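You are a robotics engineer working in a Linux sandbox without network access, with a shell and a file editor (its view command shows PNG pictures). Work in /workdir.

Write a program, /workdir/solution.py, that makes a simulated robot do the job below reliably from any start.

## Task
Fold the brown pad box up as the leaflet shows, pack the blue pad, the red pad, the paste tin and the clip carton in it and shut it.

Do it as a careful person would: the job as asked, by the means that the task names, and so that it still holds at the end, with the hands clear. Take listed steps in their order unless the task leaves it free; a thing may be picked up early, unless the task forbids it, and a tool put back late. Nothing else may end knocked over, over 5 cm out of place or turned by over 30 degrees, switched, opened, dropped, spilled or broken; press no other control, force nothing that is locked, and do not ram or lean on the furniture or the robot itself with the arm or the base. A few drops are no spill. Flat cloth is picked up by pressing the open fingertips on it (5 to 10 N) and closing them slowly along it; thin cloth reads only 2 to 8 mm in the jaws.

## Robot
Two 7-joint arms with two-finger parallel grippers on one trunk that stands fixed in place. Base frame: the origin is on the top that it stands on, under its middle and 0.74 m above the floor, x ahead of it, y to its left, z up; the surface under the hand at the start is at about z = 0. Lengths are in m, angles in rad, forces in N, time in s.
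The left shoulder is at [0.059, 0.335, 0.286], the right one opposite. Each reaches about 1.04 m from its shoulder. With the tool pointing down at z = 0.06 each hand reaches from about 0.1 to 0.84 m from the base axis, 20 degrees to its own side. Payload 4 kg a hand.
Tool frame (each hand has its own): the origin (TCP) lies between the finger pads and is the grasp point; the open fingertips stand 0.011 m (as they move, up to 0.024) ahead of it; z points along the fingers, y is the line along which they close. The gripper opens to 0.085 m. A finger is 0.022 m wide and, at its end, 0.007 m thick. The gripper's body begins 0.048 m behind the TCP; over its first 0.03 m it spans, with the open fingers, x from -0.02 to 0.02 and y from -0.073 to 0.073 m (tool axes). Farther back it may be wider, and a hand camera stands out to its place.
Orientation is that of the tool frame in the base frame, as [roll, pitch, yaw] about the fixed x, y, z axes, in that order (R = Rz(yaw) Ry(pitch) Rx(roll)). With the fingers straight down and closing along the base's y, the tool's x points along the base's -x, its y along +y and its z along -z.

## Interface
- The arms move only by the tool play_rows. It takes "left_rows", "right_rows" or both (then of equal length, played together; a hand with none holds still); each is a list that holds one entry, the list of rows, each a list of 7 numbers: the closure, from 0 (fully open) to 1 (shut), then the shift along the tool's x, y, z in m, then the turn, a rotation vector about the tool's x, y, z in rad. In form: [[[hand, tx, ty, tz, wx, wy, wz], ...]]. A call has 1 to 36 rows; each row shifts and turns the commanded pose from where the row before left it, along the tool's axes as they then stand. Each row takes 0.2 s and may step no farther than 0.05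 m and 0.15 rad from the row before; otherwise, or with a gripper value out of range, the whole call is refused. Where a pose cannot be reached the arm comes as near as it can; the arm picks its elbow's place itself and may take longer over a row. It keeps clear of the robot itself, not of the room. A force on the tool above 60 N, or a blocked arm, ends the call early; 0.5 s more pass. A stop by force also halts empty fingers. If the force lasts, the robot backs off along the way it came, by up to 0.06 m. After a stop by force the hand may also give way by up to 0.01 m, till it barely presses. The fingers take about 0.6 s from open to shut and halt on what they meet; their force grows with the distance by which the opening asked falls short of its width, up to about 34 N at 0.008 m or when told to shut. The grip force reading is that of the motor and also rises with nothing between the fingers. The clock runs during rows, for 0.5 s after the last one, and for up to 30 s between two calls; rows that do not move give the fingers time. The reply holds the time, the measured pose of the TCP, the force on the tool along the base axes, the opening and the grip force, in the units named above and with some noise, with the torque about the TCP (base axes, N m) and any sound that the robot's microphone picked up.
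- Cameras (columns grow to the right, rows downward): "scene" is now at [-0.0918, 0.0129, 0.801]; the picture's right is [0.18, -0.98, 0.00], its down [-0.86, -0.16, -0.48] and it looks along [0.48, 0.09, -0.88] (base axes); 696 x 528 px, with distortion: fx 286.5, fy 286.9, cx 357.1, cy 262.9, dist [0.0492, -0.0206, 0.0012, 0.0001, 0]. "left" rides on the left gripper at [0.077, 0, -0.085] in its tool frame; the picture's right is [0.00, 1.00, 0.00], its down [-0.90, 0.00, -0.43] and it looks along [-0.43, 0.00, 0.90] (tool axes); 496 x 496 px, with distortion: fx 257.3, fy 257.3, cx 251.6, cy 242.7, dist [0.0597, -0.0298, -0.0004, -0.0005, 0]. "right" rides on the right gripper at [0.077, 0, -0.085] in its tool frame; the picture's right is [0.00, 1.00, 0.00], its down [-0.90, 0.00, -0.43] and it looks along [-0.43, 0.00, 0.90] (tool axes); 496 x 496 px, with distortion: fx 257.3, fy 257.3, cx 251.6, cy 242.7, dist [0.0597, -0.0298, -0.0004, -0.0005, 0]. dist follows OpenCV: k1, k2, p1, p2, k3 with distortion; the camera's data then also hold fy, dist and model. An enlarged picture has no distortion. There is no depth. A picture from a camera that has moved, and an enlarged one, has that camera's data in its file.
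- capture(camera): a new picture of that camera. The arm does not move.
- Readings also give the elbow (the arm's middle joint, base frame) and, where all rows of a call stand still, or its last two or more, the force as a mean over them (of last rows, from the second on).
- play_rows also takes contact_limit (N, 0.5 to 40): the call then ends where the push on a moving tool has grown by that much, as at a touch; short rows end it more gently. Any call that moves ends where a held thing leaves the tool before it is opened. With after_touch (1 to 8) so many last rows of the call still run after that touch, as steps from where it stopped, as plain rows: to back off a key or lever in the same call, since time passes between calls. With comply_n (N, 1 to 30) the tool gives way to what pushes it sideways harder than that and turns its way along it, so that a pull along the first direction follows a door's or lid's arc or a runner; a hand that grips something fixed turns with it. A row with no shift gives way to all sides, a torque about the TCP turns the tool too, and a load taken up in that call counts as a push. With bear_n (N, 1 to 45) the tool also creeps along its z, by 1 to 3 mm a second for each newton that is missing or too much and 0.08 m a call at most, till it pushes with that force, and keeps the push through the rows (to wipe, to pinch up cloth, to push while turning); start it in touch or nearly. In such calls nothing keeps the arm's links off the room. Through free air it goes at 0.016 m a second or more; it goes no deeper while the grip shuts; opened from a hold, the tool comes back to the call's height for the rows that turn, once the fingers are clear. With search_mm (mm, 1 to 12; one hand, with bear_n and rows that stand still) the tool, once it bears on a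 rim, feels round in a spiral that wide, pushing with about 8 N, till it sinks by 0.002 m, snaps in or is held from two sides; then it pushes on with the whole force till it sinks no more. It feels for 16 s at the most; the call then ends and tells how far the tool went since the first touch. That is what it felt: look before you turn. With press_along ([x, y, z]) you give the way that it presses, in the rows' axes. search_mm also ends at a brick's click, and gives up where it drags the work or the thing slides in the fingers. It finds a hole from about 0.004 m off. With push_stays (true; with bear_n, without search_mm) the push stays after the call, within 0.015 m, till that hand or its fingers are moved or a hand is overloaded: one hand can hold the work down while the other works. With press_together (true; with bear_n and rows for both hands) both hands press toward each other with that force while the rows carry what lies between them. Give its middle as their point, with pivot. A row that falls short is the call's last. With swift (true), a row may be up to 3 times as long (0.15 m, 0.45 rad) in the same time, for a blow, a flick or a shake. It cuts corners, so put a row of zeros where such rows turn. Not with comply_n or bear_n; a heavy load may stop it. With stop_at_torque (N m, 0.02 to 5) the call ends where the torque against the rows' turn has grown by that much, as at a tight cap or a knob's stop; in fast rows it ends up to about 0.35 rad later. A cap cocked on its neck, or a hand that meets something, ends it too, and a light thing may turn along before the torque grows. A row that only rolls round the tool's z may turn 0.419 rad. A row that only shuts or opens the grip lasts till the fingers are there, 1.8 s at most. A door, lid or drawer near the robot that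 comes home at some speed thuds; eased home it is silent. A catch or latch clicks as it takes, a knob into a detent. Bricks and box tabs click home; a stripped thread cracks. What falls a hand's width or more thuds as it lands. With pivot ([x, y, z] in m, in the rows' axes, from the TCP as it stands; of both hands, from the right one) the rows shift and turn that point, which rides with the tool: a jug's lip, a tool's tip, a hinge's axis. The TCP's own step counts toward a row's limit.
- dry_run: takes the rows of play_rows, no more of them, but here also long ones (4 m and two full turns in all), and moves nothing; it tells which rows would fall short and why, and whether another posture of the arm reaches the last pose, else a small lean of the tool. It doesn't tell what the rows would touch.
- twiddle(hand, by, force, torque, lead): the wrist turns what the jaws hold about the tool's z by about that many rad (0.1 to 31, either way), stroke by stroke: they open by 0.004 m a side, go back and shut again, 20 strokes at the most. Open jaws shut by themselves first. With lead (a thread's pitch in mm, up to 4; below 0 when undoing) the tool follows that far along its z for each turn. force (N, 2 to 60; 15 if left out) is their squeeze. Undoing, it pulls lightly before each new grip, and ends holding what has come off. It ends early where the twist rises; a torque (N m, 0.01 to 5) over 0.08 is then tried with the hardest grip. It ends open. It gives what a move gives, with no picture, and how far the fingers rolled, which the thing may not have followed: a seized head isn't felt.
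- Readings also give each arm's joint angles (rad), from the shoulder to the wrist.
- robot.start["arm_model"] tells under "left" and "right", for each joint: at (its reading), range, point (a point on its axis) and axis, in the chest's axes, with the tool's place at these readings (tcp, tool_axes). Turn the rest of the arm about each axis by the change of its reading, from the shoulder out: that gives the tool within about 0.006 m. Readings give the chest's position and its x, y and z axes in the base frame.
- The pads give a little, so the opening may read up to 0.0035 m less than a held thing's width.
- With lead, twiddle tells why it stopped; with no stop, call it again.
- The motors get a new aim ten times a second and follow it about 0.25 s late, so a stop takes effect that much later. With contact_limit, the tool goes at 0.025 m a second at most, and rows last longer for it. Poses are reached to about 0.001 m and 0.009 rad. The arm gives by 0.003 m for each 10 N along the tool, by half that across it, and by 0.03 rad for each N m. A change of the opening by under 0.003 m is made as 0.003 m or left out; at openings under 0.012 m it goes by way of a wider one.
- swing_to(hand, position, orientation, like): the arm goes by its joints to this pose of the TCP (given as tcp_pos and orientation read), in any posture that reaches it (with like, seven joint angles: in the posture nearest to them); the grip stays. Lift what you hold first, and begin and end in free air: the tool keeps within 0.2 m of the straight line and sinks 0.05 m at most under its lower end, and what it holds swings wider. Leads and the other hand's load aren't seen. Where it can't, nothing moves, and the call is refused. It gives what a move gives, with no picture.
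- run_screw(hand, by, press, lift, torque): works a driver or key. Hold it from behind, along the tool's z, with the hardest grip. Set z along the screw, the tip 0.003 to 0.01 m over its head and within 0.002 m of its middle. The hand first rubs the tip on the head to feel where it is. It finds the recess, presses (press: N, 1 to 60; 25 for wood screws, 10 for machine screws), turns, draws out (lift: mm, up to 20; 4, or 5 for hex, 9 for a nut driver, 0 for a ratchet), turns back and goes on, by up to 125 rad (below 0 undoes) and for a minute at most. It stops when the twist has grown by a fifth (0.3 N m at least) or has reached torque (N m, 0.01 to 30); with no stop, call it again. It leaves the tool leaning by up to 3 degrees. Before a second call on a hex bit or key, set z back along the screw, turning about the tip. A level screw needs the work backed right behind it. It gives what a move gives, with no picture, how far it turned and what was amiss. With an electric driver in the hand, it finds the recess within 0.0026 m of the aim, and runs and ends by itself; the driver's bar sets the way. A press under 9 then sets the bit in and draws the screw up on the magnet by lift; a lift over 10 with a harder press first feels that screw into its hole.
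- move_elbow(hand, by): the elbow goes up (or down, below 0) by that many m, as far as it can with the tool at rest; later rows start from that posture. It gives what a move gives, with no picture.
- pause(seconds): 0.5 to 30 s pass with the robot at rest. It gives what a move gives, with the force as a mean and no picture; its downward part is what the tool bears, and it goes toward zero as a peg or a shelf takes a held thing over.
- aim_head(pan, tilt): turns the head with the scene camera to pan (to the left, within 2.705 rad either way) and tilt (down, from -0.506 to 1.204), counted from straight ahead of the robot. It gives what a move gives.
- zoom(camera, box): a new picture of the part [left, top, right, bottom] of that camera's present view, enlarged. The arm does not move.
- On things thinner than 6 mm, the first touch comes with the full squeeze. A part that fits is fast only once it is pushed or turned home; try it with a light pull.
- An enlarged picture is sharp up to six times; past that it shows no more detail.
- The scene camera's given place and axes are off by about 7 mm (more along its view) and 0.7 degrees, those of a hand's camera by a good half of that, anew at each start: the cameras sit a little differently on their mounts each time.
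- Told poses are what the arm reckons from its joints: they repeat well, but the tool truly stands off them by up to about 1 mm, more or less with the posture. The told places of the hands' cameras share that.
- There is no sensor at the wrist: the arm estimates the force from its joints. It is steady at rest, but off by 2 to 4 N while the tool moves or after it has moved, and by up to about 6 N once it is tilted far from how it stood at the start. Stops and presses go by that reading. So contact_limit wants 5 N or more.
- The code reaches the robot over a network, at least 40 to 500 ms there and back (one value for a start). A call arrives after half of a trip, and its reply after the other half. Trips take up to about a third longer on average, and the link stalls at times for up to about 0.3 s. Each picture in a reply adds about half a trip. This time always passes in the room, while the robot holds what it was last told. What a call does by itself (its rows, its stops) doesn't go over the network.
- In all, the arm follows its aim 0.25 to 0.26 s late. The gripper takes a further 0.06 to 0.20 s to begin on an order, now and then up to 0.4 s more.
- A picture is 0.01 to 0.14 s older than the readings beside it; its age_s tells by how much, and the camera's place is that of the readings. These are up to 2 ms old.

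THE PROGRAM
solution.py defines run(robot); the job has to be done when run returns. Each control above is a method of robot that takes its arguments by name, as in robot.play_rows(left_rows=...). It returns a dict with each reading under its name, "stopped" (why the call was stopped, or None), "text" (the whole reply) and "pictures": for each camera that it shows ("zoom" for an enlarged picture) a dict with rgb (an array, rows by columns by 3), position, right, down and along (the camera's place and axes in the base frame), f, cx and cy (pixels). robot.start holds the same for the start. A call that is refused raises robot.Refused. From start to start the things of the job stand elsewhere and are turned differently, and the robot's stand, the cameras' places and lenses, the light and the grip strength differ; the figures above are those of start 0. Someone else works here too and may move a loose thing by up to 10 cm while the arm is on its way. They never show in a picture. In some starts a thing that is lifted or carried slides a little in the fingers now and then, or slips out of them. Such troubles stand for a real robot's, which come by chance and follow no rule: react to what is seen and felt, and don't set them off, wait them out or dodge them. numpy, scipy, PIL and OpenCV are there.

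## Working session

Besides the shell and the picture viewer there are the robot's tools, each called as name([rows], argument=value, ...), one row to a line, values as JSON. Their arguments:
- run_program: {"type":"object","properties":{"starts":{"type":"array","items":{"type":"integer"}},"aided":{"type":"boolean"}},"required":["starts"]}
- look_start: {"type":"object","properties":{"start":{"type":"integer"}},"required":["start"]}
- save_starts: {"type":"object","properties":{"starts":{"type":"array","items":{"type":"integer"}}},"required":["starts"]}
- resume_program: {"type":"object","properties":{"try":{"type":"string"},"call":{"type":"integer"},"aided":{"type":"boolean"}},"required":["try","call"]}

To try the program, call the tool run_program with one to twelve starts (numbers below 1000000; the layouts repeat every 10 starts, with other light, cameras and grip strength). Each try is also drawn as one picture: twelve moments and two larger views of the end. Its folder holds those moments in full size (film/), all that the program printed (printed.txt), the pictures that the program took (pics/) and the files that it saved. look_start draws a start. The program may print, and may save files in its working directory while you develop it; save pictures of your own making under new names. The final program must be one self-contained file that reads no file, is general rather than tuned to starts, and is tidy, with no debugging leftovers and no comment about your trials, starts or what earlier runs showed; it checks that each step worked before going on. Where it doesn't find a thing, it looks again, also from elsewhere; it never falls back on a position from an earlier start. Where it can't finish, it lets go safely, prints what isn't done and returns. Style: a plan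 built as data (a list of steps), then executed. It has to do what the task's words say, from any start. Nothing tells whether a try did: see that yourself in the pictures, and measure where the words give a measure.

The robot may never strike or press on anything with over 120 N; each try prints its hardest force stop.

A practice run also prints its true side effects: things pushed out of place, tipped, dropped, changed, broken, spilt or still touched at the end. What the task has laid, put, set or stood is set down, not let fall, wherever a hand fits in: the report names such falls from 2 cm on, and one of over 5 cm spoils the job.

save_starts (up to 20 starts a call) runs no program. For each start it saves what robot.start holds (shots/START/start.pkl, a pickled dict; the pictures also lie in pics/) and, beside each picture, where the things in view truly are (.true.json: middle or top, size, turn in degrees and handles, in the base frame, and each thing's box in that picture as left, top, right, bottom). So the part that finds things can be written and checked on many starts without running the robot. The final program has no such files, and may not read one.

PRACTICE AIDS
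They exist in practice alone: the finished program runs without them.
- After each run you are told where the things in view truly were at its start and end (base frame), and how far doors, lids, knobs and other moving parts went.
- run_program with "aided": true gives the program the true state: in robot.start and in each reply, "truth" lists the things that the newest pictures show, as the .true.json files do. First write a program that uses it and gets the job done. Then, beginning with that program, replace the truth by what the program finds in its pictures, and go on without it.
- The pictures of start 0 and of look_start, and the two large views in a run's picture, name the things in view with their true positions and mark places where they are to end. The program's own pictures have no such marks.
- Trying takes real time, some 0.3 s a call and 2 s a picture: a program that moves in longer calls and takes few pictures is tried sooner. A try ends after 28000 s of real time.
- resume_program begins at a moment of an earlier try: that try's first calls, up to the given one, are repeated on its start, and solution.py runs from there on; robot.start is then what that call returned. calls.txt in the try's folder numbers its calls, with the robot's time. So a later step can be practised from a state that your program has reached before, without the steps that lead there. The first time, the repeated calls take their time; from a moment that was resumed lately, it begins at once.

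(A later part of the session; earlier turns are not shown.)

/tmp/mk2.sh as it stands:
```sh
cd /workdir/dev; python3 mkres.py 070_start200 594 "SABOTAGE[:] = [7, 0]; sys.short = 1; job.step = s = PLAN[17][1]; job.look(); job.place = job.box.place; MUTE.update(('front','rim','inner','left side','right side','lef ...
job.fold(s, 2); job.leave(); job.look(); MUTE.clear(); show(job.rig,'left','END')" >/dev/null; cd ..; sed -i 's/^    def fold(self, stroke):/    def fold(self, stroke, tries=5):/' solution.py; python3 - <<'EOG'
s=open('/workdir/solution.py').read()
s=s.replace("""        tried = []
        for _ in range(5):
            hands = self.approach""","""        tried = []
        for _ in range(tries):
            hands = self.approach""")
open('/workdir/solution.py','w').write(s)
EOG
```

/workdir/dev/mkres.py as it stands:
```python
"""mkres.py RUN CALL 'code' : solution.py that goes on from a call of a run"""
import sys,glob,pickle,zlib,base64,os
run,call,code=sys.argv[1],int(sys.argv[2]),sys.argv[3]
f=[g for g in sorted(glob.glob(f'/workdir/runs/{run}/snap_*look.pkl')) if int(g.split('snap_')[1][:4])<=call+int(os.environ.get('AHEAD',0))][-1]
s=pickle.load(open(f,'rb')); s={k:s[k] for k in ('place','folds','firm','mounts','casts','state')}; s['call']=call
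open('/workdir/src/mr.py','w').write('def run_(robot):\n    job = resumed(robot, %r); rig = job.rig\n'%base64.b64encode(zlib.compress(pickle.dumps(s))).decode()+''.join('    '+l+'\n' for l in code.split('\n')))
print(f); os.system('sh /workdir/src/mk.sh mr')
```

```bash
cd /workdir; cat src/d_strokes.py | sed -n 520,960p
```

```text
    def keys(self, axes, place):
        return self.tips(axes, place)[::4]

    def perform(self, hand):
        if hand.job.box.at(-0.259, 0, 0, "tuck")[2] < 0.06 and hand.job.box.folds["back"] > 60:
            raise Failed("the lid is wedged")
        tips = self.tips(hand.axes, hand.place)
        hand.move(tips[0])
        hand.move(*tips[1:], tips[-1], tips[-2], step=0.008)

    def done(self, folds):
        return folds["back"] < 35 and folds["lid"] < 22


class Close(Stroke):
    """Shut fingers push the lid up and over from behind, back the rear wall, and at last press the lid home."""

    moving, hover = LID_PARTS, 0.17
    ajar = 62
    stages = [{}, {"back": 90}, {"back": 90, "lid": ajar}, {"back": 90, "lid": 80}, {"back": 90, "lid": 90}]
    result = {"back": 88, "lid": 92, "tuck": 87}
    meetings = ((slice(0, 4), 1), (3, 2), (4, 2), (4, 3), (5, 3))
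    remedies = Reopen(), TuckCrease(back=7, lid=10)
    limp = False  # whether the lid has been folded before, so that it gives sooner than the back wall

    def choices(self):
        return [(penalty + 4 * abs(place), axes, place) for place in (0, 0.025, -0.025)
                for penalty, axes in square_leans(-AHEAD, SIDEWAYS[:5], (0, 10), (0,) if self.limp else (0, 2))]

    def helper(self, box):
        return Tuck()

    def twist(self, place, spots):
        return 20 * np.abs(spots - place)

    def outcomes(self):
        """A lid that is not caught springs back, less so where its wings stick between the sides."""
        return super().outcomes() + [{"back": back, "lid": 47, "tuck": 55} for back in (52, 70, 88)]

    def done(self, folds):
        """With the lid down, a flap that had not gone in would lie flat on a wall."""
        return folds["back"] > 80 and folds["lid"] > 85 and min(folds[name] for name in LID_PARTS[2:]) > 30

    @staticmethod
    def behind(axes, place, back, lid, off=0.0, low=False):
        """The tip behind the lid, near its end or low on it."""
        box = ORIGIN.folded({"back": back, "lid": lid})
        if back + lid < 90:
            return stylus(box.at(-0.2255, place, 0, "lid") - UP * 0.014 - AHEAD * off, axes, -AHEAD, UP)
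        along = np.interp(back + lid, (90, 110, 150), (-0.165, -0.168, -0.185) if low else (-0.21, -0.205, -0.165))
        return edge_on(box.at(along, place, -off, "lid"), axes, AHEAD, box.way(0, 0, -1, "lid"))

    @staticmethod
    def backing(axes, place, z, off=0.0):
        return stylus(np.array([-0.0655 - off, place, z]), axes, -AHEAD, UP)

    @staticmethod
    def pressing(axes, place, z):
        return stylus(np.array([-0.01, place, z]), axes, UP)

    def keys(self, axes, place):
        return ([self.behind(axes, place, *folds) for folds in ((18, 0, 0.032), (90, 0), (90, self.ajar))]
                + [self.backing(axes, place, 0.028), self.pressing(axes, place, 0.056)])

    def settle(self, helper):
        near = Tuck.stopping(helper.axes, helper.place, 0.01)
        helper.move(hovering(near), near, helper.keys[1])

    def work(self, hand, helper):
        self.bring_over(hand, helper, np.clip(hand.job.box.folds["tuck"], 40, 55))
        if not any(self.tuck_in(hand, helper, path) for path in (Tuck.path, Tuck.again, Tuck.again)):
            raise Stuck("the tuck stands on the front wall")

    def bring_over(self, hand, helper, tuck):
        """Bring the lid ajar over the tray, with the helper on its tuck."""
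        rear, low = (hand.axes, hand.place), self.limp
        # The tip starts low, so that it draws the lid up: the least push toward the hinge would buckle it.
        back, lid = max(hand.job.box.folds["back"] - 6, 10), hand.job.box.folds["lid"]
        hand.move(hand.keys[1], self.behind(*rear, back, lid, 0.032), step=0.02)
        drawing = [self.behind(*rear, a, lid, np.interp(a - back, (0, 15), (0.01, 0))) for a in np.linspace(back, 90, 13)]
        if low:
            # A tip that works its way outward on the lid draws the wall along by friction.
            drawing[-2:] = self.backing(*rear, 0.11, 0.045), self.backing(*rear, 0.085, 0.045)
        hand.move(*drawing, *[self.behind(*rear, 90, a, low=low) for a in np.linspace(lid, 30, 6)[1:]], step=0.02)
        self.limp = True
        Tuck.stand_off(helper)
        hand.move(*[self.behind(*rear, 90, a, low=low) for a in np.linspace(30, self.ajar, 10)])
        hand.job.glance([{}, {"back": 90, "lid": self.ajar}], least=0.45)
        if hand.job.box.folds["back"] < 75 or hand.job.box.folds["lid"] > self.ajar + 15:
            raise Stuck("the lid does not stand ready to be tucked in")
        Tuck.take_over(helper, tuck)
        hand.move(self.behind(*rear, 90, self.ajar, 0.008, low))

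    def tuck_in(self, hand, helper, path):
        """Fold the tuck in against the hand's backing and press the lid; tells whether it went all the way down."""
        rear = hand.axes, hand.place
        hand.move(self.backing(*rear, 0.08, 0.015), self.backing(*rear, 0.028, 0.015), step=0.02)
        hand.move(self.backing(*rear, 0.028, -0.003), step=0.005)
        if SABOTAGE[-1:] == [0]: SABOTAGE.pop(); print('SABOTAGE 0'); helper.shift((0.04, 0, 0.02)); path = []  #D
        elif SABOTAGE[-1:] == [7]: SABOTAGE.pop(); print('SABOTAGE 7'); path = [(64, 70, 0), (66, 84, 0), (70, 86, 0), (73, 86, 0)]  #D
        elif SABOTAGE[-1:] == [3]: SABOTAGE.pop(); print('SABOTAGE 3'); Tuck.fold(helper, path[:4]); helper.shift((0.03, 0, 0.02)); raise Stuck('SABOTAGE')  #D
        Tuck.fold(helper, path)
        hand.move(self.backing(*rear, 0.028, 0.006), self.backing(*rear, 0.075, 0.006),
                  self.pressing(*rear, 0.075), self.pressing(*rear, 0.056))
        helper.shift((0.03, 0, 0.02))
        hand.move(self.pressing(*rear, 0.043), step=0.002)
        down = hand.lag()[2] < 0.011
        hand.move(self.pressing(*rear, 0.055), self.pressing(*rear, 0.075), step=0.003)
        return down


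class Tuck(Stroke):
    """Shut fingers keep the tray from sliding, then fold the tuck in behind the front wall."""

    moving = LID_PARTS + FRONT_PARTS
    stages = [{}, {"back": 90, "lid": Close.ajar}, {"back": 90, "lid": 80}]
    # (lid, tuck, how far the tip is sent into the card)
    path = [(64, 70, 0.002), (65, 85, 0.003), (66, 100, 0.004), (70, 102, 0.004), (74, 102, 0.004), (79, 101, 0.004)]
    again = [(74, 90, -0.01), (74, 100, 0.004), (76, 102, 0.005), (81, 101, 0.005)]

    def choices(self):
        return [(penalty / 4 + 4 * abs(place), axes, place) for place in (0, 0.025, -0.025)
                for penalty, axes in square_leans(AHEAD, SIDEWAYS[:3], (30,), (1, 3))]

    @staticmethod
    def stopping(axes, place, off=0.0):
        return edge_on(np.array([0.0655 + off, place, 0.025]), axes, -AHEAD, AHEAD)

    @staticmethod
    def on_tuck(axes, place, lid, tuck, off=0.0):
        """The tip on the tuck, but never so low that it could hook behind the front wall."""
        box = ORIGIN.folded({"back": 90, "lid": lid, "tuck": tuck})
        pose = edge_on(box.at(-0.24, place, -off, "tuck"), axes, -AHEAD, box.way(0, 0, -1, "tuck"))
        lowest = pose.at[2] + axes[2, 2] * SHUT_REACH - half_span(axes, UP)
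        return pose._replace(at=pose.at + UP * max(WALL_TOP - 0.002 - lowest, 0))

    @staticmethod
    def stand_off(helper):
        helper.move(Tuck.stopping(helper.axes, helper.place, 0.06))

    @staticmethod
    def take_over(helper, tuck):
        """Come down on the tuck from where the helper stands off, and hold the lid ajar by it."""
        front = helper.axes, helper.place
        out, over = Tuck.stopping(*front, 0.06), Tuck.on_tuck(*front, Close.ajar, tuck, 0.012)
        helper.move(out._replace(at=np.append(out.at[:2], over.at[2])), over,
                    Tuck.on_tuck(*front, Close.ajar + 2, tuck + 10), step=0.015)

    @staticmethod
    def fold(helper, path):
        """Fold the tuck in and draw the lid down by it; the tip is sent farther by as much as the arm gives."""
        for lid, tuck, depth in path:
            pose = Tuck.on_tuck(helper.axes, helper.place, lid, tuck, -depth)
            helper.move(pose._replace(at=pose.at - AHEAD * np.clip(helper.lag()[0], 0, 0.009)), step=0.004)
        helper.shift(AHEAD * 0.001)

    def keys(self, axes, place):
        return [self.stopping(axes, place), self.on_tuck(axes, place, Close.ajar, 45), self.on_tuck(axes, place, 78, 100)]



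# ---------------------------------------------------------------- sliding the box and carrying things

def detour(start, via, goal, room, scale, count):
    """A short path of even steps, near a first guess, along which room(points) stays above zero as far as it can."""
    random = np.random.default_rng(0)
    blend = np.maximum(1 - np.abs(np.linspace(0, 4, 25)[:, None] - np.arange(5)), 0)
    corners = np.array([start, (start + via) / 2, via, (via + goal) / 2, goal])
    for scatter in np.geomspace(0.07, 0.004, 40):
        trials = corners + blend[::6, 1:4] @ random.normal(0, scatter, (50, 3, len(start))) / scale
        trials[0] = corners
        paths = blend @ trials
        steps = norm(np.diff(paths, axis=1) * scale, axis=-1)
        costs = np.sqrt(24 * (steps ** 2).sum(1)) + 20 * (np.maximum(-room(paths)[:, 1:], 0) * (0.02 + steps) * 12).sum(1)
        corners = trials[costs.argmin()]
    along = np.append(0, np.cumsum(steps[costs.argmin()]))
    even = np.linspace(0, along[-1], count + 1)
    return np.column_stack([np.interp(even, along, column) for column in paths[costs.argmin()].T]), costs.min()


class Slide(Stroke):
    """Both hands press on the flat blank and take it through some places."""

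    hold, tolerance = 10, 0.025
    spots = (grid((0.135, 0.085, 0.0, -0.085, -0.14, -0.2), (-0.09, 0, 0.09))
             + grid((0.085, 0, -0.085), (-0.138, 0.138)) + grid((-0.24,), (-0.07, 0, 0.07)))

    def __init__(self, box, places):
        self.steps = [Box([*box.local(Box(place).at(0, 0))[:2], place[2] - box.place[2]]) for place in places]
        self.meetings = [(k, k) for k in range(len(places) + 1)]

    def choices(self):
        return [(penalty, axes, spot) for penalty, axes in free_leans((0, 25), 6) for spot in self.spots]

    def keys(self, axes, place):
        return [stylus(step.at(*place, CARD), axes, UP) for step in self.steps]

    def twist(self, place, spots):
        return (0.22 / np.maximum(norm(spots - place, axis=1), 0.01)) ** 3

    def helper(self, box):
        return self

    def perform(self, hand, helper):
        rig, paths = hand.rig, {}
        for one in (hand, helper):
            self.settle(one)
            depth = rig.aim[one.name].at[2] - one.keys[1].at[2]
            paths[one.name] = [pose._replace(at=pose.at + UP * depth) for pose in one.world(one.keys[1:])]
        count = int(max(norm(b.at - a.at) for path in paths.values() for a, b in zip(path, path[1:])) / 0.012) + 1
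        ended = rig.play({name: [a._replace(at=at) for a, b in zip(path, path[1:])
                                 for at in np.linspace(a.at, b.at, count + 1)[1:]]
                          for name, path in paths.items()}, contact_limit=22)
        for one in (hand, helper): show(rig, one.name, 'drag')  #D
        if not ended:
            raise Stuck("a fingertip caught on the bench")


class Tow(Slide):
    """One hand pinches a side that stands, and takes the box through some places."""

    tolerance = 0.008

    def __init__(self, box, places):
        super().__init__(box, places)
        self.sides = [side for side, name in ((1, "left side"), (-1, "right side")) if box.folds[name] > 60]

    def choices(self):
        return [(penalty, axes, (v, side * 0.119, 0.03)) for side in self.sides for v in (0, 0.03, -0.03)
                for penalty, axes in square_leans(LEFT, SIDEWAYS, (0,), (1, 3))]

    def keys(self, axes, place):
        turned = [step.frame()[0] @ axes for step in self.steps]
        return [Pose(step.at(*place) - axes[:, 2] * SHUT_REACH, axes, 0.03) for step, axes in zip(self.steps, turned)]

    def obstacles(self, box):
        return [(box.standing(), FINGERTIPS)] * 2

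    def helper(self, box):
        return None

    def perform(self, hand):
        hand.move(hand.keys[1])
        hand.grip(0)
        hand.move(*[key._replace(opening=0) for key in hand.keys[1:]], step=0.015)
        self.let_go(hand)

    def let_go(self, hand):
        hand.grip(0.03)


TRAY = np.array([[-0.066, -0.1135], [0.053, 0.1135]])  # (v, u) of the floor on which the lid's flaps do not come down
OVER_WALL = 0.06


def footprint(name, thing):
    """Points on and in the outline of a thing's underside."""
    outline = OUTLINES[name]
    flat = fill(outline.points[outline.vertices], 0.006)
    flat = flat[outside_by(outline, flat) < 1e-4]
    return flat @ turn(UP, thing.heading)[:, :2].T + thing.at


def in_box(box, thing):
    return Thing(box.local(thing.at), thing.heading - box.place[2])


def on_bench(box, thing):
    return Thing(box.at(*thing.at), thing.heading + box.place[2])


class Pack:
    """Take a thing from above and set it down in the tray, with its length across the tray."""

    fair, result = 2.0, {}

    def __init__(self, name, width, lengthwise, spot):
        self.name, self.width, self.lengthwise = name, width, lengthwise
        self.usual = self.spot = np.array(spot)
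        self.cameras = (np.pi / 2, -np.pi / 2) if lengthwise else (0, np.pi)
        self.round = OUTLINES[name] is DISC

    def swept(self, box):
        return box.standing()

    def menus(self, box):
        return None

    @staticmethod
    def room(points, packed):
        """How far sets of points keep inside the tray's floor and from the things on it, all in the box's own frame."""
        gaps = [(points[..., :2] - TRAY[0]).min(-1), (TRAY[1] - points[..., :2]).min(-1)]
        gaps += [outside_by(OUTLINES[name], (points - thing.at) @ turn(UP, thing.heading)) for name, thing in packed.items()]
        return np.min(gaps, (0, -1))

    def done(self, thing, packed):
        return self.room(footprint(self.name, thing), packed) > -0.002

    def choose_spot(self, packed):
        """Of the spots with room for the thing and the fingers, take the one nearest to the usual."""
        closing, across = (LEFT, AHEAD) if self.lengthwise else (AHEAD, LEFT)
        fingers = [s * (self.width / 2 + 0.011) * closing + t * FINGER_HALF_WIDTH * across for s, t in grid((1, -1), (-1, 0, 1))]
        shape = np.vstack([footprint(self.name, Thing(np.zeros(3), np.pi / 2)), fingers])
        spots = self.usual + np.array(grid(np.arange(-24, 25) * 0.003, np.arange(-48, 49) * 0.003))
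        knuckles = np.column_stack([spots[:, 0], np.abs(spots[:, 1])]) + (self.width / 2 + 0.03) * closing[:2]
        spots = spots[(knuckles < TRAY[1]).all(1)]
        room = self.room(spots[:, None] @ np.eye(2, 3) + shape, packed)
        if room.max() < 0.001:
            raise Failed("there is no room for it in the tray")
        self.spot = spots[np.argmin(norm(spots - self.usual, axis=1) + 40 * np.maximum(0.004 - room, 0))]

    def holding(self, arm, at, camera, opening, most=3):
        """The grip on the thing when its underside is at a point; near the shoulder the wrist has to lean away."""
        away = (at - arm.shoulder) * [1, 1, 0]
        axes = leaning(unit(away), np.clip((0.27 - norm(away)) * 170, 0, most), level(camera))
        return Pose(at - axes[:, 2] * (reach(self.width) + 0.002), axes, opening)

    def taking(self, arm, thing, camera):
        return self.holding(arm, thing.at, camera, min(self.width + 0.018, FULL_OPENING))

    def paths(self, arms, hand, bench, thing, box):
        """Ways for the thing's underside, on either side of the mast: low, but over the wall of the tray."""
        lid = box.standing(set(PANELS) - set(LID_PARTS))
        lid = lid[lid[:, 2] > 0.042][::2] * [1, 1, 0]
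        keep_off = [(np.array(spot), distance) for spot, distance in (
            ((0.02, 0, 0), 0.135), ((-0.05, 0, 0), 0.135), (arms[hand].column[0], 0.21), (arms[OTHER[hand]].column[0], 0.16))]

        def room(points):
            points = points @ np.eye(2, 3)
            return np.min([norm(points - spot, axis=-1) - distance for spot, distance in keep_off]
                          + [bench.support(points) - 0.05, bench.apart(points) - 0.06,
                             gap(points[..., None, :], 0.0, lid, 0.07)], 0)

        start, goal = thing.at[:2], box.at(*self.spot)[:2]
        vias = [(start + goal) / 2]
        if to_segment(np.zeros(2), start, goal) < 0.16:
            vias = [side * 0.17 * unit(goal - start)[::-1] * [1, -1] for side in (1, -1)]
        for via in vias:
            points = detour(start, via, goal, room, 1.0, 12)[0] @ np.eye(2, 3)
            outside = (np.abs(box.local(points)[:, :2]) - [0.066, 0.121]).max(1)
            points[:, 2] = np.where(outside < 0.11, OVER_WALL, 0.043)
            if gap(points * [1, 1, 0], 0.0, lid, 0.05) > 0 and bench.support(points).min() > 0.01:
                yield points

    def menu(self, arms, hand, bench, things, box):
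        thing = things[self.name]
        neighbours = np.vstack([footprint(name, other) for name, other in things.items() if name != self.name]) * [1, 1, 0]
        picks = np.arange(8) * np.pi / 4 if self.round else np.add(self.cameras, thing.heading)
        arm, options = arms[hand], []
        for points in self.paths(arms, hand, bench, thing, box):
            along = np.linspace(0, 1, len(points))
            for pick, put, extra, timing in itertools.product(picks, self.cameras, (0, -1, 1), (1, 0.5, 2)):
                spin = wrap(box.place[2] + np.pi / 2 + put - pick) + 2 * np.pi * extra
                if abs(spin) < 4.5:
                    take = self.taking(arm, thing, pick)
                    fingers = hand_spheres(take.opening)[0][:2] @ take.axes.T + take.at
                    crowding = 150 * max(0.014 - gap(fingers * [1, 1, 0], 0, neighbours, 0), 0)
                    carried = [self.holding(arm, point, pick + spin * f ** timing, self.width, 3 + 40 * f * (1 - f))
                               for point, f in zip(points, along)]
                    leave = self.holding(arm, box.at(*self.spot, CARD), pick + spin, self.width)
                    options.append(Option(crowding + 0.15 * abs(spin) + 0.2 * abs(np.log(timing)),
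                                          [hovering(take, 0.12), take, *carried, leave], None, pick - thing.heading))
        if not options:
            return None
        obstacles = [(box.standing(), FINGERTIPS * (k > 1)) for k in range(len(options[0].keys))]
        return make_menu(options, obstacles)._replace(first=8)

    def camera(self, hand, thing):
        """The heading of the hand's camera for a grip on the thing, next to the one that it has."""
        now = np.arctan2(*hand.rig.aim[hand.name].axes[1::-1, 0])
        return now if self.round else now + wrap(2 * (thing.heading + self.cameras[0] - now)) / 2

    def take(self, hand, thing):
        """Feel for the surface beside the thing, centre the fingers on it and grip it."""
        rig, name, arm = hand.rig, hand.name, hand.rig.arms[hand.name]
        above = self.taking(arm, at_height(thing, 0.036), self.camera(hand, thing))
        rig.move(name, hovering(above, 0.08), above, step=0.02)
        rig.shift(name, -UP * 0.05, step=0.003, contact_limit=8)
        floor = rig.measured(name).at[2] - reach(above.opening)
        print('   floor %.4f' % floor, end=' '); show(rig, name, 'touch')  #D
        floor = float(np.clip(floor, 0, None))
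        if floor > 0.024:
            raise Stuck("the fingers met something on the way down")
        rig.shift(name, UP * 0.004)
        seen = hand.job.confirm(self.name, hand.job.eyes.view(name), at_height(thing, floor))
        if seen is None:
            raise Stuck(f"the {self.name} is not between the fingers")
        rig.move(name, self.taking(arm, seen, self.camera(hand, thing)), step=0.004)
        hand.grip(0)
        show(rig, name, 'grip')  #D
        if abs(hand.opening() - self.width) > 0.012:
            raise Stuck(f"the fingers did not get hold of the {self.name}")

    def carry(self, hand, *poses, **options):
        """Tells whether the hand went all the way; the thing is looked for under the hand if it has slipped out."""
        rig = hand.rig
        ended = rig.move(hand.name, *[pose._replace(opening=0) for pose in poses], carrying=True, **options)
        hand.job.things[self.name] = self.underside(hand)
        if hand.opening() < self.width - 0.012 or "held thing" in (rig.reading["stopped"] or ""):
            raise Stuck(f"the {self.name} slipped out of the fingers")
        return ended

    def underside(self, hand):
        """Where the thing is if it sits in the middle of the grip."""
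        pose = hand.rig.measured(hand.name)
        return Thing(pose.at + pose.axes[:, 2] * (reach(self.width) + 0.002), np.arctan2(*pose.axes[1::-1, 0]) - self.cameras[0])

    def put(self, hand, limit):
        """See how the thing sits in the fingers, and lower it till it rests on its spot."""
        job, leave = hand.job, hand.keys[-1]
        job.glance(cameras=("scene", hand.name))
        meant = self.underside(hand)
        seen = job.sighting(self.name, job.views[-1:], meant, 0.025, CLOSE_UP) or meant
        camera = np.arctan2(*leave.axes[1::-1, 0])
        camera += wrap(2 * (job.box.place[2] + np.pi / 2 + self.cameras[0] - camera)) / 2
        print('   in hand', (seen.at - meant.at) @ hand.rig.aim[hand.name].axes * 1e3)  #D
        above, below = (self.holding(hand.rig.arms[hand.name], job.box.at(*self.spot, z) + meant.at - seen.at, camera, 0)
                        for z in (OVER_WALL, -0.001))
        self.carry(hand, above, step=0.01)
        self.carry(hand, below, step=0.003, contact_limit=limit)
        show(hand.rig, hand.name, 'down %.4f' % self.underside(hand).at[2])  #D
        if self.underside(hand).at[2] < CARD + 0.013:
            return True
        self.carry(hand, above, step=0.01)
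        return False

    def perform(self, hand, thing):
        self.take(hand, thing)
        if not (self.carry(hand, *hand.keys[2:-1], step=0.02) and any(self.put(hand, limit) for limit in (8, 11, 14))):
            raise Stuck(f"the {self.name} met something on its way")
        hand.grip(self.width + 0.008)

    def let_go(self, hand):
        """Set down whatever is still between the fingers."""
        if hand.rig.aim[hand.name].opening == 0 and hand.opening() > 0.012:
            hand.rig.shift(hand.name, -UP * max(self.underside(hand).at[2], 0.002), step=0.003, contact_limit=8, carrying=True)
            hand.grip(min(hand.opening() + 0.008, FULL_OPENING))
```

```bash
cd /workdir; cat src/e_job.py src/f_run.py; cat src/m1.py src/m8.py
```

```text
# ---------------------------------------------------------------- the job

def side(name):
    return Crease(name + " side", (0, 0.04, -0.04), 145, 88, carried=(name + " front ear", name + " back ear"), press=25)


def wing(name):
    return Crease(name + " wing", (0, 0.012, -0.012), 160, 97, LID_SPOTS, press=10)


PLAN = [
    ("fold the left side up", side("left")),
    ("fold the right side up", side("right")),
    ("turn the left front ear in", Ear("left front ear", 150)),
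    ("turn the right front ear in", Ear("right front ear", 150)),
    ("turn the left back ear in", Ear("left back ear", 165)),
    ("turn the right back ear in", Ear("right back ear", 165)),
    ("crease the top of the front wall", TopCrease()),
    ("raise the front wall", RaiseFront()),
    ("roll it over the ears till its tabs sit in the slots", Pinch()),
    ("fold the left wing of the lid up", wing("left")),
    ("fold the right wing of the lid up", wing("right")),
    ("fold the tuck of the lid up", TuckCrease()),
    ("raise the back wall", RaiseBack()),
    ("pack the blue pad", Pack("blue pad", 0.045, False, (-0.028, -0.054))),
    ("pack the red pad", Pack("red pad", 0.045, False, (-0.028, 0.054))),
    ("pack the paste tin", Pack("paste tin", 0.044, True, (0.0235, 0.055))),
    ("pack the clip carton", Pack("clip carton", 0.07, True, (0.0235, -0.035))),
    ("shut the lid", Close()),
]


def around(point, radius):
    return point + radius * np.array([AHEAD, LEFT, -AHEAD, -LEFT])


class Job:
    """What is known of the box and the things, and how each kind of step is done and checked."""

    def __init__(self, robot):
        self.rig = Rig(robot)
        self.eyes = Eyes(self.rig)
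        self.box, self.firm, self.views = ORIGIN, {}, []
        self.things, self.packed, self.misses = {}, {}, dict.fromkeys(LOOKS, 0)
        self.step, self.places, self.place = PLAN[0][1], {}, None

    # ------------------------------------------------------------ looking

    def glance(self, guesses=({},), loose=(), cameras=CAMERAS, least=0.55):
        """Follow the box from where the arms stand, from each guess at its folds; the loose creases may stand anyhow.

        Gives the best fit and those that do about as well, or none if the pictures do not show the box clearly."""
        boxes = [self.box.folded(guess) for guess in guesses]
        views = self.views = self.eyes.look(np.vstack([box.points() for box in boxes]), cameras)
        note(self, views, 'look', loose)  #D
        fits = [track(box, views, self.firm) for box in boxes]
        if loose:
            fits += [align(unfolded(fit, views, loose), views, self.firm) for fit in fits]
        scores = np.array([evidence(fit, views) for fit in fits])
        check(self, fits[scores.argmax()], views, loose, fits, scores)  #D
        fits = [fits[n] for n in np.argsort(-scores) if scores[n] > scores.max() - 15]
        if clearness(fits[0], views) < least:
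            return []
        self.box = fits[0]
        return fits

    def face_box(self):
        self.eyes.face(self.box.at(-0.05, 0))

    def look(self, guesses=({},), loose=()):
        """Find the box: where it was, then with the arms out of the way, then with its folds sprung back, then anywhere."""
        for attempt in range(5):
            if attempt:
                self.stand_clear(room=0.05 * attempt)
            if attempt > 1:
                loose = tuple(name for name in PANELS if name in loose or self.box.folds[name] > 8 and name not in self.firm)
            if attempt > 2:
                self.box = discover(self.box, self.eyes.panorama(0.4 * (attempt - 3)), self.firm)
                self.face_box()
            fits = self.glance(guesses, loose)
            if fits:
                return fits
        raise Failed("the box is not to be seen")

    def sighting(self, name, views, expected, radius, least=0.55):
        """The thing where the pictures show it on the bench, within a radius of the expected place and at its height; or None."""
        found = recognise(name, views, expected, radius, self.rig.bench)
        check_thing(self, name, views, found, expected, radius)  #D
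        return found[0][1] if found and found[0][0] > least else None

    def confirm(self, name, view, expected):
        """The thing as a hand's camera shows it. Where that keeps missing what the head has just seen, the head is trusted."""
        thing = self.sighting(name, [view], expected, 0.02, CLOSE_UP)
        self.misses[name] += thing is None
        return thing or (expected if self.misses[name] > 3 else None)

    def spot(self, name, views, expected=ANYWHERE, radius=0.65):
        """A thing that may lie on the board or lower, or None; its likeliest places are looked at enlarged."""
        bench, judged = self.rig.bench, []
        found = recognise(name, views, at_height(expected, 0.007), radius, bench)
        check_thing(self, name, views, found, at_height(expected, 0.007), radius)  #D
        for score, guess in found:
            if score > 0.3 and len(judged) < 3 and all(norm(guess.at - other.at) > 0.03 for other in judged):
                judged.append(guess)
                floor = 0.012 if bench.board[Bench.cells(guess.at)[:2]] or not bench.board.any() else 0.002
                thing = self.sighting(name, views + [self.eyes.closeup(around(guess.at, 0.07))], at_height(guess, floor), 0.03)
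                if thing:
                    return thing
        return None

    def seek(self, name):
        """Find a thing: near where it was, then with the arms out of the way, then anywhere on the bench."""
        last = self.things[name]
        for attempt in range(4):
            if attempt:
                self.stand_clear(last.at, 0.06 * attempt)
            if attempt > 1:
                thing = self.spot(name, self.eyes.panorama(0.4 * (attempt - 2)))
                self.face_box()
            else:
                thing = self.spot(name, self.eyes.look(around(last.at, 0.13), CAMERAS), last, 0.15 + 0.05 * attempt)
            if thing:
                self.things[name] = thing
                return
        raise Failed(f"the {name} is not to be seen")

    def look_round(self):
        """Find the box, the things and the clear part of the bench; the arms go out of the way if one is not seen."""
        rig, eyes = self.rig, self.eyes
        for attempt, offset in enumerate((0, 0.4, -0.3)):
            if attempt:
                self.stand_clear(0.3 * AHEAD, 0.1 * attempt)
            views = eyes.panorama(offset)
            note(self, views, 'round', ())  #D
            box = eyes.learn(discover(ORIGIN, views, self.firm), views)
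            views = [eyes.read(view.picture, "scene") for view in views]
            rig.bench = survey(views, rig.shape(), np.zeros(GROUND.shape[:2], bool))
            self.things = {name: self.spot(name, views) for name in LOOKS}
            self.box = box or ORIGIN
            if box and all(self.things.values()) and self.glance(cameras=("scene",)):
                rig.bench = survey(views, rig.shape(), board_under(self.things.values()))
                return
        raise Failed("the box or one of the things is not to be seen")

    def calibrate(self, hands):
        """Look at the flat blank from two opposite sides, which shows how the cameras sit on their mounts."""
        rig = self.rig
        menu = make_menu([Option(6 * norm(np.add(spot, (0.03, 0))),
                                 [Pose([*spot, 0.2] + 0.03 * level(a), tool_axes(-UP, level(a)), 0.0)], None, a)
                          for spot in grid((-0.1, -0.03, 0.04, 0.1), (-0.07, 0, 0.07)) for a in np.arange(12) * np.pi / 6])

        def cost(couple):
            a, b = couple
            return a.cost + b.cost + 2 * np.cos(a.option.place - b.option.place) + 0.1 * np.abs(a.joints - b.joints).max()

        for _ in range(3):
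            self.face_box()
            views = []
            for hand in hands:
                found = ways(rig.arms, hand, placed(menu, self.box), rig.bench, rig.joints(hand))
                for way in min(itertools.combinations(found[:150], 2), key=cost, default=()):
                    if rig.take_places([way], self.obstacles()):
                        views.append(self.eyes.view(hand))
            self.stand_clear()
            views += self.eyes.look(self.box.points(), ("scene",))
            note(self, views, 'calib', ())  #D
            box = self.eyes.learn(self.box, views)
            if box:
                self.box = box
                check(self, box, views)  #D
                return
            self.look()
        raise Failed("the cameras do not agree on where the box lies")

    def obstacles(self):
        return self.box.standing()

    # ------------------------------------------------------------ choosing

    def teams(self, stroke, menus, box, count=1, now=False, tried=()):
        """The cheapest ways to do a stroke, as (cost, worker, helper); now counts in the travel from the present postures."""
        rig, found = self.rig, []

        def ways_of(hand, menu, most):
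            return ways(rig.arms, hand, placed(menu, box), rig.bench, rig.joints(hand) if now else None, most, tried)

        for hand, other in OTHER.items():
            workers = ways_of(hand, menus[0], 80 if now else 30)
            if len(menus) == 1:
                found += [(way.cost, way) for way in workers]
            elif workers:
                found += pairs(workers, ways_of(other, menus[1], 300), stroke, count)
        return sorted(found, key=lambda team: team[0])[:count]

    def carries(self, pack, box, tried=()):
        """The ways to take a thing to the tray, the cheapest first."""
        rig, found = self.rig, []
        for hand in HANDS:
            menu = pack.menu(rig.arms, hand, rig.bench, self.things, box)
            found += ways(rig.arms, hand, menu, rig.bench, rig.joints(hand), tried=tried)
        return sorted(found, key=lambda way: way.cost)

    def roomy_places(self, swept):
        """The present place, then those where the blank lies on the bench and its flaps clear the robot, with penalties."""
        bench, arms = self.rig.bench, self.rig.arms.values()
        places = np.array([self.box.place, *itertools.product(CELLS[24:-24:2], CELLS[16:-16:2], rad(np.arange(-180, 180, 15)))])
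        body, flat = (np.vstack([ORIGIN.spread(name, PANELS[name].outline) for name in names])
                      for names in (("base", "lid"), PANELS))
        places = places[bench.support(scattered(body, places)).min(1) > 0.01]
        margin = bench.margin(scattered(flat, places)).min(1)
        places, margin = places[margin > 0.012], margin[margin > 0.012]
        swept = np.unique(np.round(swept / 0.03), axis=0) * 0.03
        room = to_capsules(scattered(swept, places), 0, MAST + [arm.column for arm in arms])
        far = np.max([norm(places[:, :2] - arm.shoulder[:2], axis=1) for arm in arms], 0)
        penalty = (6 * np.maximum(1 - room / 0.14, 0) ** 2 + 3 * np.maximum(1 - margin / 0.06, 0) ** 2
                   + 10 * np.maximum(far - 0.65, 0))
        order = np.argsort(penalty + 2 * apart(places, self.box.place))
        order = order[room[order] > 0.03][:300]
        here = penalty[order][apart(places[order], self.box.place) == 0]
        return np.vstack([self.box.place, places[order]]), np.append(here.min(initial=np.inf), penalty[order])

    def awkwardness(self, step, box, menus):
        """How much more a step costs at a place than where there is plenty of room."""
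        found = [team[0] for team in self.teams(step, menus, box)] if menus else [way.cost for way in self.carries(step, box)]
        return max(min(found, default=np.inf) - step.fair, 0)

    def choose_places(self, shunned=()):
        """Choose a place for the box at each step from the present one on, so that all have room and it is seldom moved.

        The cheapest sequence is found from hopeful guesses, which are replaced by true costs along it till none is left."""
        steps = [step for _, step in PLAN]
        steps = steps[steps.index(self.step):]
        states = [ORIGIN.folded(self.box.folds)]
        for step in steps:
            states.append(states[-1].folded(step.result))
        menus = [step.menus(state) for step, state in zip(steps, states)]
        places, penalty = self.roomy_places(np.vstack([step.swept(state) for step, state in zip(steps, states)]))
        distance = apart(places[:, None], places)
        moves = np.where(distance > 0, 1.2 + 5 * distance, 0)
        standing = np.tile(penalty / len(PLAN), (len(steps), 1))
        standing[0] += sum(6 * np.exp(-(apart(places, place) / 0.05) ** 2) for place in shunned)
        extra, known = np.zeros(standing.shape), np.zeros(standing.shape, bool)
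        trouble, checked = np.ones(len(steps)), set()
        count = 0; t0 = time.time()  #D
        while True:
            total, sources = np.where(np.arange(len(places)), np.inf, 0), []
            for k in range(len(steps)):
                through = total[:, None] + moves * (1 if len(states[k].standing()) else 0.4)
                sources.append(through.argmin(0))
                total = through.min(0) + extra[k] + standing[k]
            if not np.isfinite(total.min()):
                raise Failed("there is no room to work on the box")
            path = [total.argmin()]
            for source in sources[:0:-1]:
                path.insert(0, source[path[0]])
            doubts = [k for k, n in enumerate(path) if not known[k, n]]
            tows = [(k, a, b) for k, (a, b) in enumerate(zip([0] + path, path))
                    if a != b and (k, a, b) not in checked and len(states[k].standing())]
            if tows:
                k, a, b = tows[0]
                checked.add(tows[0])
                if self.course(states[k].moved(places[a]), places[b])[1] > 0.003:
                    moves += 3 * np.exp(-(distance[a, :, None] ** 2 + distance[b] ** 2) / 0.06 ** 2) * (distance > 0)
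                    moves[a, b] += 30
                    print('   no tow', k, places[a], places[b])  #D
            elif doubts:
                k = max(doubts, key=trouble.__getitem__)
                n = path[k]
                cost = self.awkwardness(steps[k], states[k].moved(places[n]), menus[k])
                extra[k] = np.where(known[k], extra[k], np.maximum(extra[k], min(cost, 4) * np.exp(-(distance[n] / 0.05) ** 2)))
                extra[k, n], known[k, n] = cost + cost ** 2 / 4, True
                trouble[k] += 0.3 * (min(cost, 8) - trouble[k])
                count += 1  #D
            else:
                print('places', total.min(), count, len(places), '%.0fs' % (time.time() - t0), extra[range(len(path)), path].round(1))  #D
                for k, n in enumerate(path): (k == 0 or n != path[k - 1]) and print('   from', k, places[n] * [1, 1, 57.3])  #D
                self.places.update(zip(steps, places[path]))
                self.place = self.places[self.step]
                return

    # ------------------------------------------------------------ doing

    def course(self, box, goal):
        """Places that lead the box to a goal, and by how much it comes too near to something on the way."""
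        rig, here, shape = self.rig, box.place, box.moved(ORIGIN.place)
        rim = np.vstack([shape.spread(name, panel.outline) for name, panel in PANELS.items()])
        standing = np.unique(np.round(shape.standing() / 0.02), axis=0) * 0.02
        middles = np.array([[0.0, 0, 0], [-0.1, 0, 0]])
        posts = MAST[:-1] + [arm.column for arm in rig.arms.values()]

        def room(places):
            free = to_capsules(scattered(standing, places), 0.02, posts) if len(standing) else 1
            return np.minimum(np.minimum(rig.bench.margin(scattered(rim, places)).min(-1) - 0.02, free),
                              rig.bench.support(scattered(middles, places)).min(-1) - 0.06)

        spin = wrap(goal[2] - here[2])
        goals = [np.append(goal[:2], here[2] + a) for a in (spin, spin - 2 * np.pi * np.sign(spin))[:1 + (abs(spin) > 2)]]
        path = np.linspace(here, goals[0], 25)
        least = min(room(path[[0, -1]]).min(), 0)
        if room(path).min() < least - 0.002:
            path = min((detour(here, (here + end) / 2, end, room, np.array([1, 1, 0.2]), 24) for end in goals),
                       key=lambda found: found[1])[0]
        return path, least - room(path).min() - 0.005

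    def slide(self):
        """Bring the box to the place chosen for the work, in as few legs as the arms' reach allows.

        Once the lid is up, the sides cannot be pinched any more and the box stays where it is."""
        kind = Tow if len(self.box.standing()) else Slide
        for leg in range(8):
            if apart(self.box.place, self.place) < kind.tolerance + 0.002 * leg or self.box.folds["back"] > 60:
                return
            course, found = self.course(self.box, self.place)[0], []
            for share in (24, 18, 12, 6):
                stroke = kind(self.box, course[:share + 1:3])
                found += [(cost + (24 - share) / 3, course[share], stroke, team)
                          for cost, *team in self.teams(stroke, stroke.menus(self.box), self.box, 2, True)]
                if any(entry[0] < (30 - share) / 3 for entry in found):
                    break
            for _, goal, stroke, team in sorted(found, key=lambda entry: entry[0])[:5]:
                print('slide', self.box.place, '->', goal, [(w.hand, w.option.place) for w in team])  #D
                hands = self.take_up(stroke, team)
                if hands:
                    if apart(self.box.place, course[0]) < 0.012:
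                        if self.attempt(stroke, *hands):
                            self.box = self.box.moved(goal)
                        self.look()
                    break
            else:
                return

    def take_up(self, stroke, team):
        """Bring the hands over the box and look at it from there; gives the hands, if the arms can go on."""
        hands = [Hand(self, way) for way in team]
        if self.rig.take_places(team[::-1], self.obstacles()) and self.rig.reaches(stroke.rehearsal(*hands)):
            if self.glance(stroke.starts):
                return hands
            self.look(stroke.starts)
        return None

    def attempt(self, step, hand, *others):
        """Go through a step and lift the hands; tells whether nothing got in its way."""
        finished = False
        try:
            step.perform(hand, *others)
            finished = True
        except (Stuck, self.rig.robot.Refused) as trouble:
            print(f"  {trouble}")
        finally:
            if not finished:
                step.let_go(hand)
            self.rig.rise(hand.name, OTHER[hand.name])
        return finished

    def stand_clear(self, point=None, room=0.02):
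        """Take both arms away from the box, or from a point, and out of the head's sight of it."""
        points = self.box.points()[::12] if point is None else around(point * [1, 1, 0], 0.06)
        sight = np.linspace(points, MAST[-1][0], 8)[:-2].reshape(-1, 3)
        for hand in HANDS * 2:
            self.rig.stand_aside(hand, sight, self.obstacles(), room)

    def approach(self, stroke, tried):
        """Bring both hands over the box for a stroke; ways like those tried before are shunned."""
        shunned = []
        for attempt in range(12):
            if attempt in (4, 8):
                shunned += [self.box.place, self.place]
                self.choose_places(shunned)
            if apart(self.box.place, self.place) > (0.02 if attempt else 0.03):
                self.slide()
            planned = self.box.place
            found = self.teams(stroke, stroke.menus(self.box), self.box, 3, True, tried)
            print('  costs', ['%.1f' % f[0] for f in found])  #D
            if not found or found[0][0] > stroke.fair + 2.5 and not attempt:
                continue
            _, *team = found[0]
            print('  ', *['%s z%s x%s %s c%.1f' % (w.hand, w.option.axes[:, 2].round(2), w.option.axes[:, 0].round(1), w.option.place, w.cost) for w in team])  #D
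            hands = self.take_up(stroke, team)
            if apart(self.box.place, planned) > 0.015:
                continue
            tried += team
            if hands:
                return hands
        raise Failed("the arms find no way to the box")

    def fold(self, stroke):
        """Do a stroke, and again till the box shows its result."""
        tried = []
        for _ in range(5):
            hands = self.approach(stroke, tried)
            guesses = [{**self.box.folds, **stroke.held, **outcome} for outcome in stroke.outcomes()]
            finished = self.attempt(stroke, *hands)
            fits = self.glance(guesses, stroke.moving)
            if len({stroke.done(fit.folds) for fit in fits}) != 1:
                self.stand_clear()
                fits = self.look(guesses, stroke.moving)
            show(self.rig, hands[0].name, 'REST')  #D
            for fit in fits:
                if stroke.done(fit.folds) and (finished or not stroke.locks):
                    self.box = fit.folded(stroke.locks)
                    self.firm.update(stroke.locks)
                    return
            print('   AGAIN')  #D
            if stroke.remedies and not stroke.remedies[0].done(self.box.folds):
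                for remedy in stroke.remedies:
                    print('   REMEDY', type(remedy).__name__)  #D
                    self.fold(remedy)
        raise Failed("the card does not stay as it should")

    def fetch(self, pack, tried):
        """Bring a hand over a thing and look at it from there; gives the hand, if nothing has been moved meanwhile."""
        rig, place, planned = self.rig, self.box.place, self.things[pack.name]
        pack.choose_spot(self.packed)
        for way in self.carries(pack, self.box, tried)[:6]:
            print('  ', way.hand, '%.1f' % way.cost, pack.spot)  #D
            tried.append(way)
            if rig.take_places([way], self.obstacles()) and rig.reaches({way.hand: way.option.keys[1:]}):
                self.glance(cameras=("scene", way.hand))
                thing = self.confirm(pack.name, self.views[-1], planned)
                turned = thing and not pack.round and np.cos(2 * (thing.heading - planned.heading)) < 0.8
                if not thing or turned or apart(self.box.place, place) > 0.015:
                    return None
                self.things[pack.name] = thing
                return Hand(self, way)
        if not pack.done(in_box(self.box, planned), {}):
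            self.place = self.box.place + np.append(0.05 * unit(self.box.at(0, 0) - planned.at)[:2], 0)
        return None

    def pack(self, pack):
        """Take a thing to the tray, and again till it is seen to lie there; the box makes way if no hand can get at it.

        What has slipped into the tray is taken again and set down, if the fingers fit round it."""
        tried, doubts = [], 0
        for _ in range(12):
            self.things.update({name: on_bench(self.box, thing) for name, thing in self.packed.items()})
            self.packed.pop(pack.name, None)
            self.seek(pack.name)
            thing = in_box(self.box, self.things[pack.name])
            if pack.done(thing, self.packed):
                if not doubts:
                    print('   packed', thing.at, '%.0f' % np.rad2deg(thing.heading))  #D
                    self.packed[pack.name] = thing
                    return
                doubts -= 1
            if apart(self.box.place, self.place) > 0.03:
                self.slide()
            hand = self.fetch(pack, tried)
            if hand:
                doubts = 0 if self.attempt(pack, hand, self.things[pack.name]) else 1
            self.look()
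        raise Failed(f"the {pack.name} does not come to lie in the tray")

    def prepare(self):
        """Find everything, and bring the blank to where there is room to fold it."""
        self.look_round()
        self.calibrate(("left",))
        self.choose_places()
        self.slide()
        self.calibrate(HANDS)

    def do(self, step):
        """Do a step of the plan; the things are looked at once more before the lid hides them."""
        self.step, self.place = step, self.places[step]
        if isinstance(step, Close):
            for pack in [other for other in self.places if isinstance(other, Pack)]:
                self.pack(pack)
        (self.fold if isinstance(step, Stroke) else self.pack)(step)

    def leave(self):
        """Take the hands away from the work."""
        self.rig.rise(*HANDS)
        if self.rig.bench:
            self.stand_clear()


def run(robot):
    job = Job(robot)
    remaining = list(PLAN)
    try:
        job.prepare()
        while remaining:
            job.do(remaining[0][1])
            print("Done:", remaining.pop(0)[0])
    except Exception as trouble:  # whatever it is, the hands are still taken away
        print(f"Stopped: {trouble}")
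        print("Not done:", "; ".join(name for name, _ in remaining))
    job.leave()
def run_(robot):
    job = Job(Spy(robot)); JOB.append(job)
    job.prepare()
    go_on(job, 0)
def run_(robot):
    h = int(robot.start['left_tcp_pos'][0] * 1e4) % 6
    job = Job(Spy(robot)); JOB.append(job); SABOTAGE[:] = [[0], [0], [3], [], [], []][h]
    print('SAB', SABOTAGE)
    job.prepare()
    go_on(job, 0)
```

```bash
cd /workdir; sed -i 's/SABOTAGE\[:\] = \[7, 0\]/SABOTAGE[:] = []/' /tmp/mk2.sh; sh /tmp/mk2.sh; grep -n "SABOTAGE\[:\]" solution.py
```

```text
2759:    SABOTAGE[:] = []; sys.short = 1; job.step = s = PLAN[17][1]; job.look(); job.place = job.box.place; MUTE.update(('front','rim','inner','left side','right side','left front ear','right front ear','left wing','right wing'))
```

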